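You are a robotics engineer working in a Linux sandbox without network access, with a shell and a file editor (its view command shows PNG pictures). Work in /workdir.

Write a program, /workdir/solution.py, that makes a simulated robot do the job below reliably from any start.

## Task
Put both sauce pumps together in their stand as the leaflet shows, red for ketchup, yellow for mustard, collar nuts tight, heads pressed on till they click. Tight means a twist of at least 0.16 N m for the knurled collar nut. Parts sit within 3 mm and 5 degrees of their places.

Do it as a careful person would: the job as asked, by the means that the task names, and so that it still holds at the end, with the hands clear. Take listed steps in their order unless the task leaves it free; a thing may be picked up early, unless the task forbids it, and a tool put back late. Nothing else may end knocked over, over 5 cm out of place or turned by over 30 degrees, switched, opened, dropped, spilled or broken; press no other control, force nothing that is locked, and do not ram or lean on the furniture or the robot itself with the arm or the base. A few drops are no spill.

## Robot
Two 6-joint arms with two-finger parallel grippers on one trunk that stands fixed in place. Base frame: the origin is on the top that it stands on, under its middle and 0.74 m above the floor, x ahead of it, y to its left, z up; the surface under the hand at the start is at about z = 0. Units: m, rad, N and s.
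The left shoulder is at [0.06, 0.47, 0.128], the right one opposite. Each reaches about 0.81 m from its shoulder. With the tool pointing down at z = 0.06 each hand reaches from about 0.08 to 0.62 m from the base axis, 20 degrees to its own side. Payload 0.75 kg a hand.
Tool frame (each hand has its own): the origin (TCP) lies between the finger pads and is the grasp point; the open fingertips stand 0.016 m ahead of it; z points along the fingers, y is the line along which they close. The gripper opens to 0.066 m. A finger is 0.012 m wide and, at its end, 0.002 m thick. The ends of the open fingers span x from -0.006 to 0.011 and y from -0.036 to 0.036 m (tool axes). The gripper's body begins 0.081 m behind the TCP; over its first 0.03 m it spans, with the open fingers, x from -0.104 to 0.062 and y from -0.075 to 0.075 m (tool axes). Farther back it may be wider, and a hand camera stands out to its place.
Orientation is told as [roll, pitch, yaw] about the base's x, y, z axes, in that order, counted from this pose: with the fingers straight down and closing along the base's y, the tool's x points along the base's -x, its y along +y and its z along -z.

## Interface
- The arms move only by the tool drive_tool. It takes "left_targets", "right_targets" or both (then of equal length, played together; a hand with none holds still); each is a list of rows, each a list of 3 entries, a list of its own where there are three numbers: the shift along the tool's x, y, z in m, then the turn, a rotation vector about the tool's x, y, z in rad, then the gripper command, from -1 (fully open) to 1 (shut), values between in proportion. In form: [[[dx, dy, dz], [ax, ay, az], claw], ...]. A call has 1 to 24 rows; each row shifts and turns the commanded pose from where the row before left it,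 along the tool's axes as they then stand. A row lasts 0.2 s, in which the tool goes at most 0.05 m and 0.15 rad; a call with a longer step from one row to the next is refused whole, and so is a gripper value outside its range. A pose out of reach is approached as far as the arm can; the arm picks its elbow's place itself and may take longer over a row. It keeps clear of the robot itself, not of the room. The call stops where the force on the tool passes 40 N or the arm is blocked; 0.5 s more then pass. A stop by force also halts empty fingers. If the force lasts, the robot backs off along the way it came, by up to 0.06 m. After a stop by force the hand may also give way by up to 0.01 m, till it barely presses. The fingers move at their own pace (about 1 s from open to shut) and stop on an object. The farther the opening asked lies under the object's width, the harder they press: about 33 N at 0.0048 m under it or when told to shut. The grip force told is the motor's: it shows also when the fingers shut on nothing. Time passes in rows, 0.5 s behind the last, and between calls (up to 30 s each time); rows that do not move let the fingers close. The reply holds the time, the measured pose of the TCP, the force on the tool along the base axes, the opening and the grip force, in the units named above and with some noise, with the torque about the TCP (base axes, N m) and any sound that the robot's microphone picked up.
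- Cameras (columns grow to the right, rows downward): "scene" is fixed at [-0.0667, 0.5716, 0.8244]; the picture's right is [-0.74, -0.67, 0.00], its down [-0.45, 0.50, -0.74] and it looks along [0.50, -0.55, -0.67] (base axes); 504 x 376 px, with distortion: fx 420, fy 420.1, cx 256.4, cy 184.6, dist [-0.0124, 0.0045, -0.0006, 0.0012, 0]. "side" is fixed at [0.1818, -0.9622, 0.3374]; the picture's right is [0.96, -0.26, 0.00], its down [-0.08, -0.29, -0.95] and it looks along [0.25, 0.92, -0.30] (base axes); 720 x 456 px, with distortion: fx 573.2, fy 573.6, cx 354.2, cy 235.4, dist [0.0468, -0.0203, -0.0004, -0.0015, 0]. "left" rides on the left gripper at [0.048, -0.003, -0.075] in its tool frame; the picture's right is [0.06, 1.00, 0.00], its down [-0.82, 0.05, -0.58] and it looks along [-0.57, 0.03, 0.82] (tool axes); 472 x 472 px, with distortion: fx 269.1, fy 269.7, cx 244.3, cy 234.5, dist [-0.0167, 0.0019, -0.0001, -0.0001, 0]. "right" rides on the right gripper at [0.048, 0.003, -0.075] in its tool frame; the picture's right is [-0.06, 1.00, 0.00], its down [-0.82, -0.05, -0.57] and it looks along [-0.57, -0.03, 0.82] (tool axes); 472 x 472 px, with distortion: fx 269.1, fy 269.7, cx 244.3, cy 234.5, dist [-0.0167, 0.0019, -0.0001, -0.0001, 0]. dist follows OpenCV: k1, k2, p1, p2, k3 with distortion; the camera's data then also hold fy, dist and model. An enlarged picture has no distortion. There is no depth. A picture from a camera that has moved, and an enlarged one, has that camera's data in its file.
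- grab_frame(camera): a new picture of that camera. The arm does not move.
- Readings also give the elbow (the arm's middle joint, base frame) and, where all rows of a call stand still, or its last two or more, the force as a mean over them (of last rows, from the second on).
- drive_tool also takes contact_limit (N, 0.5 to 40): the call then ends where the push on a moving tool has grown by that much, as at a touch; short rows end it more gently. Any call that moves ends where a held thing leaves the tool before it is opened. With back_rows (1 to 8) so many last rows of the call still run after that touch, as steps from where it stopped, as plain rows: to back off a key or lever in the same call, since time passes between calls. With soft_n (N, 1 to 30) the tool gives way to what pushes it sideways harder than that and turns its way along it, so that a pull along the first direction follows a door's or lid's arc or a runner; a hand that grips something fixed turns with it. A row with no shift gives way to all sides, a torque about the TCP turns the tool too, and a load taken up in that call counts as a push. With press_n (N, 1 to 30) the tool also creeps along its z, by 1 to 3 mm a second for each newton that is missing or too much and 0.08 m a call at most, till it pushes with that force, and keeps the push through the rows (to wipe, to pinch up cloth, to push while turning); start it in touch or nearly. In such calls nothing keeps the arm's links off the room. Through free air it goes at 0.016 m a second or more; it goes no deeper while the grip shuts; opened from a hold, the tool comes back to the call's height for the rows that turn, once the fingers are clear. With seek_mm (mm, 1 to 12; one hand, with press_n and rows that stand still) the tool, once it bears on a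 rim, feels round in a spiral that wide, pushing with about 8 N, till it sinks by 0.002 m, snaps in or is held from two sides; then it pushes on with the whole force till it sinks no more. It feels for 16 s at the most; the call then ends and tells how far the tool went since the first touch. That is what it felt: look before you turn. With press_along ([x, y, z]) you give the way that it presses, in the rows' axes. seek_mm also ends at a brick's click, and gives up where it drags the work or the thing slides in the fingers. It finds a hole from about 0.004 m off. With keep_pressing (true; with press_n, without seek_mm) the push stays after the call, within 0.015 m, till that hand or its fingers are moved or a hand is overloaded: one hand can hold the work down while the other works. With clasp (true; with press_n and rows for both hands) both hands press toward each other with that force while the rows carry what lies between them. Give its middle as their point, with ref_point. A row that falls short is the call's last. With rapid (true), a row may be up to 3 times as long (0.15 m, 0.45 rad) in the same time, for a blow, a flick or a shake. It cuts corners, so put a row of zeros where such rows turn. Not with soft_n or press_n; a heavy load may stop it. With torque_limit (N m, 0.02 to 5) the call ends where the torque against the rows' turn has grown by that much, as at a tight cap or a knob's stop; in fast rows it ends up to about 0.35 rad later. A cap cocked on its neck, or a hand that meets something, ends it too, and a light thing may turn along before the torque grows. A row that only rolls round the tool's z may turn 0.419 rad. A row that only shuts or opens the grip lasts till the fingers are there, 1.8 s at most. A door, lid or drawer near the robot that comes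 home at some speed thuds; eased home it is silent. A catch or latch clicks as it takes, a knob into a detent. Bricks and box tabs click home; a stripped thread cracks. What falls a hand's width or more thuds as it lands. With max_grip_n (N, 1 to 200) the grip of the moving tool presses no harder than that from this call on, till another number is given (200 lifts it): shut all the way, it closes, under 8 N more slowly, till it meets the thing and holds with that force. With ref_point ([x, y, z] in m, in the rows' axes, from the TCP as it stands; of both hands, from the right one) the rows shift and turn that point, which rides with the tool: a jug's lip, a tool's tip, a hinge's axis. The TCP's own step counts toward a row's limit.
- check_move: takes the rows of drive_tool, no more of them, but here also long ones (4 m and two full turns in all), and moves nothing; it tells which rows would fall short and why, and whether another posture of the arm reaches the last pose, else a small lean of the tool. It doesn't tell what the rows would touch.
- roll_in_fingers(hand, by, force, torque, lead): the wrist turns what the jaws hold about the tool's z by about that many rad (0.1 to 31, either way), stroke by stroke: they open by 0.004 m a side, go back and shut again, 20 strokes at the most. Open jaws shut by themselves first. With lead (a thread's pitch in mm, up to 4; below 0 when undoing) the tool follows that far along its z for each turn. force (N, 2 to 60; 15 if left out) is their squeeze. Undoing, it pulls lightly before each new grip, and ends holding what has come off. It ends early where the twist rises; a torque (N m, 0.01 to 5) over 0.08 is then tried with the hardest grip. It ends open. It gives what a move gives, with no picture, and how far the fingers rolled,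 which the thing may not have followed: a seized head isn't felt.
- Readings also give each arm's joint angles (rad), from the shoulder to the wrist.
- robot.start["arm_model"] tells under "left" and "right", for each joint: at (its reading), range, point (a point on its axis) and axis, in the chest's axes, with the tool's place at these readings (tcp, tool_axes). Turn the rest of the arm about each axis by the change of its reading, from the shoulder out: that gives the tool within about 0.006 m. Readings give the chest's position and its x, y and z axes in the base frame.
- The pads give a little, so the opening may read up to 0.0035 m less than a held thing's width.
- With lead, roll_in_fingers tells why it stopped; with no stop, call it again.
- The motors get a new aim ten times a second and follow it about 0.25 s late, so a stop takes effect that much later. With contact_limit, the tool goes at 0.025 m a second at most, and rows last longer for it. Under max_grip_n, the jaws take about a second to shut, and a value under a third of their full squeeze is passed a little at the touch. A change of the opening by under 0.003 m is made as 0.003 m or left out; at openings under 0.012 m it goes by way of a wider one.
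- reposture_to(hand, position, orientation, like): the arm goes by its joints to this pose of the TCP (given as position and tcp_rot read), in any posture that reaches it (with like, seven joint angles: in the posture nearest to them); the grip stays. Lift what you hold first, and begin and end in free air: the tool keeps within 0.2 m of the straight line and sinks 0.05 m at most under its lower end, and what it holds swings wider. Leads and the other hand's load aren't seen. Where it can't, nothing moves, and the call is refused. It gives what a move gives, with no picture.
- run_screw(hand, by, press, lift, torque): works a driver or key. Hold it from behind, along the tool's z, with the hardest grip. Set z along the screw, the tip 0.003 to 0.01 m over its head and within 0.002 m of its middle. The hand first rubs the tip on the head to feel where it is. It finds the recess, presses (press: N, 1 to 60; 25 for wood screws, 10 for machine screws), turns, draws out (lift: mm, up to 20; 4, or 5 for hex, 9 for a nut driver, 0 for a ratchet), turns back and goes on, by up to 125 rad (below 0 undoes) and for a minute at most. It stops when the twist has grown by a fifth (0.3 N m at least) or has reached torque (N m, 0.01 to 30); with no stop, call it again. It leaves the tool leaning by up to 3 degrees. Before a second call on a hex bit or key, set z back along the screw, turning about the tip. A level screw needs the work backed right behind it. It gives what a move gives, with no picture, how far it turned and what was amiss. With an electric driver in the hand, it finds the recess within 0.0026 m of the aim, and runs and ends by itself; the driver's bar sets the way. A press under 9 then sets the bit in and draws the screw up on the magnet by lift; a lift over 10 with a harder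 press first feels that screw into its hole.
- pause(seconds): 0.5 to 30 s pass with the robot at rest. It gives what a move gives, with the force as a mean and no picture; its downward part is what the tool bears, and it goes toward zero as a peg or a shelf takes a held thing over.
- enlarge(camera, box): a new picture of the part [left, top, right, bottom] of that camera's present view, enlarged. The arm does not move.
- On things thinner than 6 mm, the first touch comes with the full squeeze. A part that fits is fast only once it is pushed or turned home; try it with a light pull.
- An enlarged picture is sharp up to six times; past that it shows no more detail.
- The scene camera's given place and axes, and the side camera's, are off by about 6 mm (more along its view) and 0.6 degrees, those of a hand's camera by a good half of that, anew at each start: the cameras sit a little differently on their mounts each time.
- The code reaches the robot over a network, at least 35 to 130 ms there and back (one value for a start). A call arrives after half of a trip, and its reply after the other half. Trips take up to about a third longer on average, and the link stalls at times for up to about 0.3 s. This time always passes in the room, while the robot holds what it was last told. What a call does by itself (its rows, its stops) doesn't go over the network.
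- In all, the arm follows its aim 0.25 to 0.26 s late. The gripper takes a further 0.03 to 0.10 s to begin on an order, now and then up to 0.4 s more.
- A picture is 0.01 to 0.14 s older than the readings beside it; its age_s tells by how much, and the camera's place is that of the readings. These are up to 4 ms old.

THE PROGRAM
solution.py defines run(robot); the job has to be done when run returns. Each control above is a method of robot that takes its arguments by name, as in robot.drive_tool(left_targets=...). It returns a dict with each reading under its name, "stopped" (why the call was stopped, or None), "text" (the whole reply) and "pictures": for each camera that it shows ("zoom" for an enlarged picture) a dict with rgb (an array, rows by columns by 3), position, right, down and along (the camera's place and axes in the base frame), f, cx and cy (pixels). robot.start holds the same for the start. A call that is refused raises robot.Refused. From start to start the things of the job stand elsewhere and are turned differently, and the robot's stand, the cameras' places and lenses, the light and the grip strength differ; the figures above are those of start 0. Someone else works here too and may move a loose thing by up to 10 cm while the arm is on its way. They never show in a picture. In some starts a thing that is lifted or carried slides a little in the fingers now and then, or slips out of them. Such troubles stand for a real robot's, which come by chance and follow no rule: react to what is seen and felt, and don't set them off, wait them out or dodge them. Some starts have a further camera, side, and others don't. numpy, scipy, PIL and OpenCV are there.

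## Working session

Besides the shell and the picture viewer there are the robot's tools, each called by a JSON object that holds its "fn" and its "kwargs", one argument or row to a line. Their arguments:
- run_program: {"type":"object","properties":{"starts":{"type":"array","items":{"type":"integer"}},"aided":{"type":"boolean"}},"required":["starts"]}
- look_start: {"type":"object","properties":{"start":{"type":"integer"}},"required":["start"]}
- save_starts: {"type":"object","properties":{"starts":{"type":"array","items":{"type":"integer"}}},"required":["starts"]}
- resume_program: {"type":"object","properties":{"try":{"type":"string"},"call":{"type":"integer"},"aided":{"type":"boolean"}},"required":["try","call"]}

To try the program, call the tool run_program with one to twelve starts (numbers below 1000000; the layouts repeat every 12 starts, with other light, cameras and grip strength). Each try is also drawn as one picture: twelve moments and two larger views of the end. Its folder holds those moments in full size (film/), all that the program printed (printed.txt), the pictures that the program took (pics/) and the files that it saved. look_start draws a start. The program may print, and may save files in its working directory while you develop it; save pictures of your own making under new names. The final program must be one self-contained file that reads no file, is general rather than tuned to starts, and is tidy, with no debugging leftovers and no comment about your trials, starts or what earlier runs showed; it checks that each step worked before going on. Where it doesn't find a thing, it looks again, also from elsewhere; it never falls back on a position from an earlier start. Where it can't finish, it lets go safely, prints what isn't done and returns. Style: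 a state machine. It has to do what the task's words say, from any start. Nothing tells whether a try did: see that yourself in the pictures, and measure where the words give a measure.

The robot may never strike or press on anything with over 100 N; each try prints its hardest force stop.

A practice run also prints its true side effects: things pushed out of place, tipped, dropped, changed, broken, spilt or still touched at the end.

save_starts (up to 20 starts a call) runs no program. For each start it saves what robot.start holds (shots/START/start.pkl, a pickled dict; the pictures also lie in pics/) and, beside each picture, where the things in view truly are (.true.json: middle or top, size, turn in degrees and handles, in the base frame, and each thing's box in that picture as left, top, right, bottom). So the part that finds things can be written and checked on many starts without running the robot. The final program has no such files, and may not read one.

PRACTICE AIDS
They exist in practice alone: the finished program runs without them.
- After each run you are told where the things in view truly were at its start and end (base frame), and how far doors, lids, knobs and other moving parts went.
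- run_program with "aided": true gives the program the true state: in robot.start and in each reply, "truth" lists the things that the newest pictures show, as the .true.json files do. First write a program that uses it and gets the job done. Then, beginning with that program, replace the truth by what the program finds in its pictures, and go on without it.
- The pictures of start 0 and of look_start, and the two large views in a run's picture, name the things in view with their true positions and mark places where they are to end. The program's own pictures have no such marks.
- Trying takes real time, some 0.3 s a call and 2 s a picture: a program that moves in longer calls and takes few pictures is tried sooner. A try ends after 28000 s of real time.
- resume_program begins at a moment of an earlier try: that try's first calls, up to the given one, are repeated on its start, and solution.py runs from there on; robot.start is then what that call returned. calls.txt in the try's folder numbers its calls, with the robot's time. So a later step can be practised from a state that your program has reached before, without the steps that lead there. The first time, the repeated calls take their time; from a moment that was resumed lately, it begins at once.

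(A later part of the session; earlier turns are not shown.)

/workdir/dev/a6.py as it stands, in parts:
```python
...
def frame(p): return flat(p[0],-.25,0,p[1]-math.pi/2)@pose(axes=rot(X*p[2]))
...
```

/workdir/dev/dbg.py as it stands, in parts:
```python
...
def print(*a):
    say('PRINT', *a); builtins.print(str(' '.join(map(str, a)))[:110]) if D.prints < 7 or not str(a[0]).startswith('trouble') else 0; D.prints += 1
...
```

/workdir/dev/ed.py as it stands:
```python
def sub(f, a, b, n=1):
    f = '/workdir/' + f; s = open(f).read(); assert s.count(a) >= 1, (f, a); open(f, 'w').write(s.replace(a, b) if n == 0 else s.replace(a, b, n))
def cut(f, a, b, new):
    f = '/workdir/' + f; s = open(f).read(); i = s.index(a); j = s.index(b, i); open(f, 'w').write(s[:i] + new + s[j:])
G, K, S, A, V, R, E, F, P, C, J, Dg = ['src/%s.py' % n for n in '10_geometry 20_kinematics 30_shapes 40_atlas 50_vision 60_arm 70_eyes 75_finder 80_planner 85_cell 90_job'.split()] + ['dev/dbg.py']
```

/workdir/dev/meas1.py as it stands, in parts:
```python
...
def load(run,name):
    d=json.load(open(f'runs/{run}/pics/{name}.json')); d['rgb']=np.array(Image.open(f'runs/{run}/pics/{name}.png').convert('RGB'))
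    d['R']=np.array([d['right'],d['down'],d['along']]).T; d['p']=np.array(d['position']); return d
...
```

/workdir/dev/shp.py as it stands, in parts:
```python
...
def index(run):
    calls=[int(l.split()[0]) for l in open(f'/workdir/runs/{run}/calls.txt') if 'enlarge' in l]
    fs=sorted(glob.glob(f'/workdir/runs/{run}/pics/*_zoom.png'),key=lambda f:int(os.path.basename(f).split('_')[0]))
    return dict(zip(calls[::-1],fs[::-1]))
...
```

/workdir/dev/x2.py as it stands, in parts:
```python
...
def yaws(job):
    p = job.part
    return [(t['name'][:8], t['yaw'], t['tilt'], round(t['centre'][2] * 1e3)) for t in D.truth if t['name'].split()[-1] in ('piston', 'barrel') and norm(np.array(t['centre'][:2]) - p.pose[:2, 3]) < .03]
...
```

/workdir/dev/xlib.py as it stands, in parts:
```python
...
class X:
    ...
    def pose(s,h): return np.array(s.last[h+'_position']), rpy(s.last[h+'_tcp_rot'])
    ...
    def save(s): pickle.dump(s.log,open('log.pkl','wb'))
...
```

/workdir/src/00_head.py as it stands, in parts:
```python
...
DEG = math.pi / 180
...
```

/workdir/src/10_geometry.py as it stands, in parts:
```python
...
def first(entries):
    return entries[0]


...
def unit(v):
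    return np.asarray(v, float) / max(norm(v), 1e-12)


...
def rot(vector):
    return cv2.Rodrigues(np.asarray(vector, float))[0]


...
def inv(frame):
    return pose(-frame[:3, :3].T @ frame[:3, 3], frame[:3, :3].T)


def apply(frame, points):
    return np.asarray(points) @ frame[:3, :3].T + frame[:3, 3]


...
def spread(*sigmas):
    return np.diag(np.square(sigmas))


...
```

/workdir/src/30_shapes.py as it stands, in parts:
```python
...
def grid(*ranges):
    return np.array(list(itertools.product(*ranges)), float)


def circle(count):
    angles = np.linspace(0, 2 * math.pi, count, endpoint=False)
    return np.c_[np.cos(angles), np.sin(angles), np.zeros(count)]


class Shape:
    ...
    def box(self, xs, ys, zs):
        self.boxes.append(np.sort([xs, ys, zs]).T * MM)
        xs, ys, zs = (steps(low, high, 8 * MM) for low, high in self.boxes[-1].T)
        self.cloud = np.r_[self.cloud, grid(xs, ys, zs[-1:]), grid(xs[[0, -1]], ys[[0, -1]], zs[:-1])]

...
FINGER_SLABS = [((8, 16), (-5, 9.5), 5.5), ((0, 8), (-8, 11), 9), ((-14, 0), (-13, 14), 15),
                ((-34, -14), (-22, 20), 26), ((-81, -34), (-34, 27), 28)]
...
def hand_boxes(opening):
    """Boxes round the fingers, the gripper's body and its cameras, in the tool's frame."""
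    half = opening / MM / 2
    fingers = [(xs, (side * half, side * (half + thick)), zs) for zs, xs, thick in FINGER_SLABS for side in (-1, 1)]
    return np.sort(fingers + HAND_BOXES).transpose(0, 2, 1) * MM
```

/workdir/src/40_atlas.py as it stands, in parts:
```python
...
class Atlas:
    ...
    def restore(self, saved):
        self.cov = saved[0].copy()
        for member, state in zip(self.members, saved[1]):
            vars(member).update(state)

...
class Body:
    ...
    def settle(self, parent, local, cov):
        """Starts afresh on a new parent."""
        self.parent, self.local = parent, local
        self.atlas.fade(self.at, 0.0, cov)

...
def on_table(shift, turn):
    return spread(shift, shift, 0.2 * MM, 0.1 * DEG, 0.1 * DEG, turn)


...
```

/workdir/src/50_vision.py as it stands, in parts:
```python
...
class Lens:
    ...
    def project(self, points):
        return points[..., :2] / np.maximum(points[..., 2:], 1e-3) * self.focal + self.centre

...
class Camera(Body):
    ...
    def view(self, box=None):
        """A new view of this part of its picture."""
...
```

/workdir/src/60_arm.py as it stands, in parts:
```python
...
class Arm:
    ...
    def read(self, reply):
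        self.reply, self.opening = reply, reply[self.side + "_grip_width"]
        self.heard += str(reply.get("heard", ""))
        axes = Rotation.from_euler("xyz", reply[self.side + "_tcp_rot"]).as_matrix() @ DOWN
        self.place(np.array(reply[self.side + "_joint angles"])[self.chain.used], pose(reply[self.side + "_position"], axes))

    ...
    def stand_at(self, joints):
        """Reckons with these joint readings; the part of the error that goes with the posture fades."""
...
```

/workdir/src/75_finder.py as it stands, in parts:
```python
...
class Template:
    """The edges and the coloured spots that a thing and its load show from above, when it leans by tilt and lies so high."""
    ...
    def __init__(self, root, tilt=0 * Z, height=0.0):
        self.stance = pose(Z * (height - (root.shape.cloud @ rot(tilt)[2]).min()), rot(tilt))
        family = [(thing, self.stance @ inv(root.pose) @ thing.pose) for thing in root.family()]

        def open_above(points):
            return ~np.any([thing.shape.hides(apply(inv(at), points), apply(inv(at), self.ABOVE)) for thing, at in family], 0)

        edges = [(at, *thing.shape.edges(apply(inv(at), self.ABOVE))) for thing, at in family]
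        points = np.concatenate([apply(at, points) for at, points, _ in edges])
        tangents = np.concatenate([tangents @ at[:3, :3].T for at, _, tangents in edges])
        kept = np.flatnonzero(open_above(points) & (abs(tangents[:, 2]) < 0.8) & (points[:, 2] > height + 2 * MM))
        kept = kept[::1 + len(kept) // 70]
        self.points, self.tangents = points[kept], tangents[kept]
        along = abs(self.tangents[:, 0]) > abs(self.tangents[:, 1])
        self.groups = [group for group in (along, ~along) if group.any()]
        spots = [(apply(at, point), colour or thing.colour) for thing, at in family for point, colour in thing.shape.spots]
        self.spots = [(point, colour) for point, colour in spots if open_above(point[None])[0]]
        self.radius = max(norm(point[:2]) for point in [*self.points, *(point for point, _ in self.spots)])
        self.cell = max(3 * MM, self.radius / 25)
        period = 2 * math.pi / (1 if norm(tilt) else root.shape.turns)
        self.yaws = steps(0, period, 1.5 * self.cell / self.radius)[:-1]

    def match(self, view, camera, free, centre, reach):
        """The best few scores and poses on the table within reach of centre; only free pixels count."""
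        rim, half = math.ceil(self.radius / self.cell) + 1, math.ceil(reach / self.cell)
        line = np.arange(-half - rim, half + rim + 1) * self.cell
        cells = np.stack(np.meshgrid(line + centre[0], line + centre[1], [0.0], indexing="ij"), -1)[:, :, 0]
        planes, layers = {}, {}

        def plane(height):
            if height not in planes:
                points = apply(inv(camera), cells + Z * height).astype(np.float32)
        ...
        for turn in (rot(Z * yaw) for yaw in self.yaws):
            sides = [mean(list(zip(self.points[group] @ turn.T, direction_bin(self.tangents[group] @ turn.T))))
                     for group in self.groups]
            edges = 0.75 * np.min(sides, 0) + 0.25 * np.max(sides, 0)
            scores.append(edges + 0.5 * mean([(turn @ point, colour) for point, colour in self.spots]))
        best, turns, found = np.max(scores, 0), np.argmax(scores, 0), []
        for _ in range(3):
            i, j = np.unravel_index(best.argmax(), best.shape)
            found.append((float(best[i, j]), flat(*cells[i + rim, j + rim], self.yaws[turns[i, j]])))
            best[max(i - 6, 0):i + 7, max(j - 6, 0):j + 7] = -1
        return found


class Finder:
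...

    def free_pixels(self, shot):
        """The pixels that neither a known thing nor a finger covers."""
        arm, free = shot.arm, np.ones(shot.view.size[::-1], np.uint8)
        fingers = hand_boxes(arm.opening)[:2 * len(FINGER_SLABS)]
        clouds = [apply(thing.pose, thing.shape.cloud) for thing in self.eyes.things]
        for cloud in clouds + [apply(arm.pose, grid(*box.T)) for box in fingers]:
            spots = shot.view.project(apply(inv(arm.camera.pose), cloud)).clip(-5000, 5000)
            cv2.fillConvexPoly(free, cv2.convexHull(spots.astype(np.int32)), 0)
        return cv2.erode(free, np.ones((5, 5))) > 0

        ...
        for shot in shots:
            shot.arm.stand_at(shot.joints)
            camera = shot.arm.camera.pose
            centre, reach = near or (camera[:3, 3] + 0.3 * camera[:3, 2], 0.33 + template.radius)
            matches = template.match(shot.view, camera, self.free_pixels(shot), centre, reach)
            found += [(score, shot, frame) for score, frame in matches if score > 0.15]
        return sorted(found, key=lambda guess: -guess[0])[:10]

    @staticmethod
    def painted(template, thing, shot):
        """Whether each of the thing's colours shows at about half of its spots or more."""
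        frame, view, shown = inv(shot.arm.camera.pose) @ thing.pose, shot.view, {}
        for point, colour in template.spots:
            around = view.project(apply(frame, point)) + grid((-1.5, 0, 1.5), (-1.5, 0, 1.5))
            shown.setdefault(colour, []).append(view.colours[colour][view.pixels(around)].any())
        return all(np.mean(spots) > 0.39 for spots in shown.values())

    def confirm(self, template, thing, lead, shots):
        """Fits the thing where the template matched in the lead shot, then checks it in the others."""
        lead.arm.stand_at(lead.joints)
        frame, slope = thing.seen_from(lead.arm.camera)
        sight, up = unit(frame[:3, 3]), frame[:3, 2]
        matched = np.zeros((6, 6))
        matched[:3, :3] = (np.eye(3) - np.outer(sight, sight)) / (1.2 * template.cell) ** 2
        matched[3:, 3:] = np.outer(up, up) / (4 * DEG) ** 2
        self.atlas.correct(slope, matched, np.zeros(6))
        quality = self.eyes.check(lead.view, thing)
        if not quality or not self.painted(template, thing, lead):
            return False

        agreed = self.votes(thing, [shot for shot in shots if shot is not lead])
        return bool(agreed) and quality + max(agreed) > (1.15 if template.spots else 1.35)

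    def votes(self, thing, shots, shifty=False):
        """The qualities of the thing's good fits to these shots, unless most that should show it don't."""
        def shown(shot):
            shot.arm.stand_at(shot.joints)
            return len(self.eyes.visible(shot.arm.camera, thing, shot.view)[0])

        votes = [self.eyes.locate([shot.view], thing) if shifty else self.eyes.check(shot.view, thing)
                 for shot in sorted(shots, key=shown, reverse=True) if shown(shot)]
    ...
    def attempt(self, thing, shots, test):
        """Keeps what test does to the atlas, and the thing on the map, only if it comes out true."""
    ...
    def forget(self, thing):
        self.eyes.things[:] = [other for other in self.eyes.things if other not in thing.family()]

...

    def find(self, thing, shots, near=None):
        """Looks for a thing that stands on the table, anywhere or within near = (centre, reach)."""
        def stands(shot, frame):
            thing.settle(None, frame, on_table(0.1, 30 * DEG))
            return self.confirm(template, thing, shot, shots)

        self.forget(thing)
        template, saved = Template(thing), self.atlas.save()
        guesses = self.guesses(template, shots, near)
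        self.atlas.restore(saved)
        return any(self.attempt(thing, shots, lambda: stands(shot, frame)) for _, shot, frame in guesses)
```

```bash
cd /workdir && cat > /tmp/e.py <<'EOF'
exec(open('/workdir/dev/ed.py').read())
sub(F, '''        self.stance = pose(Z * (height - (root.shape.cloud @ rot(tilt)[2]).min()), rot(tilt))
''', '''        axes, cloud = rot(tilt), root.shape.cloud
        self.stance = pose((*(-axes[:2, 2] * cloud[:, 2].max() / 2), height - (cloud @ axes[2]).min()), axes)
''')
sub(F, "self.yaws[turns[i, j]])))", "self.yaws[turns[i, j]]) @ self.stance))")
sub(F, "The best few scores and poses on the table within", "The best few scores and poses within")
cut(F, '    def free_pixels(self', '    @staticmethod\n    def painted', '''    @staticmethod
    def free_pixels(shot, others):
        """The pixels that neither these things nor a finger cover."""
        arm, free = shot.arm, np.ones(shot.view.size[::-1], np.uint8)
        fingers = hand_boxes(arm.opening)[:2 * len(FINGER_SLABS)]
        clouds = [apply(thing.pose, thing.shape.cloud) for thing in others]
        for cloud in clouds + [apply(arm.pose, grid(*box.T)) for box in fingers]:
            spots = shot.view.project(apply(inv(arm.camera.pose), cloud)).clip(-5000, 5000)
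            cv2.fillConvexPoly(free, cv2.convexHull(spots.astype(np.int32)), 0)
        return cv2.erode(free, np.ones((5, 5))) > 0

    def guesses(self, templates, shots, near, others):
        """Scores, templates, shots and poses of the matches beside the other things, the best first."""
        found, saved = [], self.atlas.save()
        for shot in shots:
            shot.arm.stand_at(shot.joints)
            camera, free = shot.arm.camera.pose, self.free_pixels(shot, others)
            for template in templates:
                centre, reach = near or (camera[:3, 3] + 0.3 * camera[:3, 2], 0.33 + template.radius)
                matches = template.match(shot.view, camera, free, centre, reach)
                found += [(score, template, shot, frame) for score, frame in matches if score > 0.15]
        self.atlas.restore(saved)
        return sorted(found, key=first, reverse=True)

''')
sub(F, "sight, up = unit(frame[:3, 3]), frame[:3, 2]", "sight, up = unit(frame[:3, 3]), lead.arm.camera.pose[2, :3]")
s = open('/workdir/' + F).read()
s = s[:s.index('    def find(self')] + '''    def find(self, thing, shots, near=None):
        """Looks for a thing that stands on the table, anywhere or within near = (centre, reach)."""
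        def stands(template, shot, frame):
            thing.settle(None, frame, on_table(0.1, 30 * DEG))
            return self.confirm(template, thing, shot, shots)

        self.forget(thing)
        guesses = self.guesses([Template(thing)], shots, near, self.eyes.things)
        return any(self.attempt(thing, shots, lambda: stands(*guess[1:])) for guess in guesses[:10])

    def find_fallen(self, thing, shots, near):
        """Looks for a part that may also lean, lie on its side or lie on other things; the first two shots lead."""
        def lies(template, shot, frame):
            thing.settle(None, frame, spread(0.1, 0.1, 0.025, 10 * DEG, 10 * DEG, 30 * DEG))
            return self.confirm(template, thing, shot, shots)

        sides = circle(8)[:max(8 // thing.shape.turns, 1)]
        tilts = [0 * Z] + [side * angle * DEG for side in sides for angle in (20, 40, 65, 90) if thing.kind != "ball"]
        self.forget(thing)
        twins = [other for other in self.eyes.things if other.kind in (thing.kind, "leaflet")]
        guesses = self.guesses([Template(thing, tilt, height) for tilt in tilts for height in (0, 0.04, 0.085)], shots[:2], near, twins)
        return any(self.attempt(thing, shots, lambda: lies(*guess[1:])) for guess in guesses[:30])
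'''
open('/workdir/' + F, 'w').write(s)
EOF
python3 /tmp/e.py; python3 - <<'EOF'
import pickle,numpy as np
from scipy.spatial.transform import Rotation as R
m=pickle.load(open('/workdir/runs/025_start12/moves.pkl','rb'))
r0=None
for c,k,a,r in m:
    if 1151<=c<=1161 and c%2:
        q=np.array(r['right_joint angles']); r0=q if r0 is None else r0
        print(c,np.round((q-r0)*1e3),np.round(r['right_force']),r.get('right_mean force'),[k for k in r if 'mean' in k])
EOF
```

```text
1151 [0. 0. 0. 0. 0. 0. 0.] [3. 4. 2.] None []
1153 [ 0. -2.  0.  9. -2. -2.  0.] [-1. -2.  5.] [0.43, 0.41, 5.76] ['left_mean force', 'right_mean force']
1155 [ 0. -2.  0. 12. -2. -7.  0.] [ 4.  5. 16.] [3.29, 3.73, 15.01] ['left_mean force', 'right_mean force']
1157 [-2. -4.  0. 12.  0. -7.  0.] [-0.  0. 18.] [0.61, 0.58, 17.9] ['left_mean force', 'right_mean force']
1159 [ -2.  -4.   0.  14.   0. -11.   0.] [-1. -1. 24.] [-0.97, -0.96, 25.37] ['left_mean force', 'right_mean force']
1161 [-2. -4.  0. 14.  0. -9.  0.] [ 0.  0. 32.] [0.04, -0.68, 32.77] ['left_mean force', 'right_mean force']
```

```bash
cd /workdir && ls -la . src dev && wc -l src/*.py
```

```text
.:
total 172
drwxr-xr-x 11 agent agent   4096 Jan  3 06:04 .
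drwxr-xr-x 22 root  root    4096 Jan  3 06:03 ..
drwxr-xr-x  2 agent agent   4096 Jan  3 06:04 __pycache__
drwxr-xr-x  3 agent agent   4096 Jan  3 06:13 bak
-rwxr-xr-x  1 agent agent    243 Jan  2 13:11 build.sh
drwxr-xr-x  3 agent agent   4096 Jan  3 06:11 dev
-rw-r--r--  1 agent agent    732 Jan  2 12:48 mont.py
drwxr-xr-x  2 agent agent   4096 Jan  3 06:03 pics
drwxr-xr-x 59 agent agent   4096 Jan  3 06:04 runs
drwxr-xr-x 14 agent agent   4096 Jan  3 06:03 shots
-rw-r--r--  1 agent agent 107686 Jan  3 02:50 solution.py
drwxr-xr-x  2 agent agent   4096 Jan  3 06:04 src
drwxr-xr-x  3 agent agent   4096 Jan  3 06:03 start0
drwxr-xr-x  2 agent agent   4096 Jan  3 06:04 v

dev:
total 344
drwxr-xr-x  3 agent agent  4096 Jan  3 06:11 .
drwxr-xr-x 11 agent agent  4096 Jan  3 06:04 ..
-rw-r--r--  1 agent agent 40112 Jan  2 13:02 K.pkl
-rw-r--r--  1 agent agent 11002 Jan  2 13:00 T.pkl
-rw-r--r--  1 agent agent 14861 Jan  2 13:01 T2.pkl
-rw-r--r--  1 agent agent  1020 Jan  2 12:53 a1.py
-rw-r--r--  1 agent agent  2433 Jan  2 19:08 a10.py
-rw-r--r--  1 agent agent   888 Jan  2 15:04 a11.py
-rw-r--r--  1 agent agent  1584 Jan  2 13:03 a2.py
-rw-r--r--  1 agent agent   462 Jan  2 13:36 a3.py
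-rw-r--r--  1 agent agent   741 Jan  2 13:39 a4.py
-rw-r--r--  1 agent agent   772 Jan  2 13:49 a5.py
-rw-r--r--  1 agent agent  1461 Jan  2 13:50 a6.py
-rw-r--r--  1 agent agent  1528 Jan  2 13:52 a7.py
-rw-r--r--  1 agent agent   703 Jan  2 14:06 a8.py
-rw-r--r--  1 agent agent   387 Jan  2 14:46 a9.py
-rw-r--r--  1 agent agent  7983 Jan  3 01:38 dbg.py
-rw-r--r--  1 agent agent  2223 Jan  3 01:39 dry.py
-rw-r--r--  1 agent agent  1598 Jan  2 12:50 e1.py
-rw-r--r--  1 agent agent  1806 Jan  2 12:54 e2.py
-rw-r--r--  1 agent agent   859 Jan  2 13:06 e3.py
-rw-r--r--  1 agent agent  1304 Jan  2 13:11 e4.py
-rw-r--r--  1 agent agent   511 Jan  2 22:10 ed.py
-rw-r--r--  1 agent agent  2159 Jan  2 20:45 lay0.pkl
-rw-r--r--  1 agent agent  2159 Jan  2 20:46 lay1.pkl
-rw-r--r--  1 agent agent  2159 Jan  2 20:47 lay10.pkl
-rw-r--r--  1 agent agent  2159 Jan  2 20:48 lay11.pkl
-rw-r--r--  1 agent agent  2159 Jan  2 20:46 lay2.pkl
-rw-r--r--  1 agent agent  2159 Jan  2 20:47 lay3.pkl
-rw-r--r--  1 agent agent  2159 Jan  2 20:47 lay4.pkl
-rw-r--r--  1 agent agent  2159 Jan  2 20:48 lay5.pkl
-rw-r--r--  1 agent agent  2159 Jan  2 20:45 lay6.pkl
-rw-r--r--  1 agent agent  2159 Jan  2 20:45 lay7.pkl
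-rw-r--r--  1 agent agent  2159 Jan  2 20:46 lay8.pkl
-rw-r--r--  1 agent agent  2159 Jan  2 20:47 lay9.pkl
-rwxr-xr-x  1 agent agent   590 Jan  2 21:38 lg.sh
-rw-r--r--  1 agent agent  2694 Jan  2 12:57 meas1.py
-rw-r--r--  1 agent agent   519 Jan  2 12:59 meas2.py
-rw-r--r--  1 agent agent  2495 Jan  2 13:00 meas3.py
-rw-r--r--  1 agent agent   495 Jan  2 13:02 meas4.py
-rw-r--r--  1 agent agent  1929 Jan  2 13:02 meas5.py
-rw-r--r--  1 agent agent  2717 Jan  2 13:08 meas6.py
-rw-r--r--  1 agent agent   726 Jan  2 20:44 mklay.py
-rw-r--r--  1 agent agent   732 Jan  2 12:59 mont.py
-rw-r--r--  1 agent agent   896 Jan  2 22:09 n1.py
-rw-r--r--  1 agent agent  1677 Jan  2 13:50 off.py
-rw-r--r--  1 agent agent   383 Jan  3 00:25 pic.py
-rw-r--r--  1 agent agent   934 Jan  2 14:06 plot.py
-rwxr-xr-x  1 agent agent   280 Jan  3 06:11 seg.sh
-rw-r--r--  1 agent agent  4586 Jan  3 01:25 shp.py
drwxr-xr-x  2 agent agent  4096 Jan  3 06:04 src_019
-rw-r--r--  1 agent agent   899 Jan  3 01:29 stat.py
-rw-r--r--  1 agent agent  2497 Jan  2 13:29 t1.py
-rw-r--r--  1 agent agent  1371 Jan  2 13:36 t2.py
-rw-r--r--  1 agent agent  2411 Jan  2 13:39 t3.py
-rw-r--r--  1 agent agent  7700 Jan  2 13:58 t4.py
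-rw-r--r--  1 agent agent  7574 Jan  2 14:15 t5.py
-rw-r--r--  1 agent agent  8589 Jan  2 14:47 t6.py
-rw-r--r--  1 agent agent   740 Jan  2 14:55 t7.py
-rw-r--r--  1 agent agent 10871 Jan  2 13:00 vis0.py
-rw-r--r--  1 agent agent   485 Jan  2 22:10 x1.py
-rw-r--r--  1 agent agent  1021 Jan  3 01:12 x2.py
-rw-r--r--  1 agent agent    41 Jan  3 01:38 x3.py
-rw-r--r--  1 agent agent  2090 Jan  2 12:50 xlib.py

src:
total 132
drwxr-xr-x  2 agent agent  4096 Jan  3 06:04 .
drwxr-xr-x 11 agent agent  4096 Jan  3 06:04 ..
-rw-r--r--  1 agent agent   994 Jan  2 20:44 00_head.py
-rw-r--r--  1 agent agent  2252 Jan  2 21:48 10_geometry.py
-rw-r--r--  1 agent agent  3844 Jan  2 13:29 20_kinematics.py
-rw-r--r--  1 agent agent 11822 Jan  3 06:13 30_shapes.py
-rw-r--r--  1 agent agent  4905 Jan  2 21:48 40_atlas.py
-rw-r--r--  1 agent agent  9782 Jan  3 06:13 50_vision.py
-rw-r--r--  1 agent agent  9629 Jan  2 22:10 60_arm.py
-rw-r--r--  1 agent agent  7000 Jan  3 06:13 70_eyes.py
-rw-r--r--  1 agent agent 10719 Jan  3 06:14 75_finder.py
-rw-r--r--  1 agent agent 13321 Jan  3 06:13 80_planner.py
-rw-r--r--  1 agent agent  5751 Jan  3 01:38 85_cell.py
-rw-r--r--  1 agent agent 21518 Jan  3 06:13 90_job.py
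    35 src/00_head.py
    97 src/10_geometry.py
    73 src/20_kinematics.py
   286 src/30_shapes.py
   135 src/40_atlas.py
   179 src/50_vision.py
   186 src/60_arm.py
   127 src/70_eyes.py
   193 src/75_finder.py
   262 src/80_planner.py
   108 src/85_cell.py
   452 src/90_job.py
  2133 total
```

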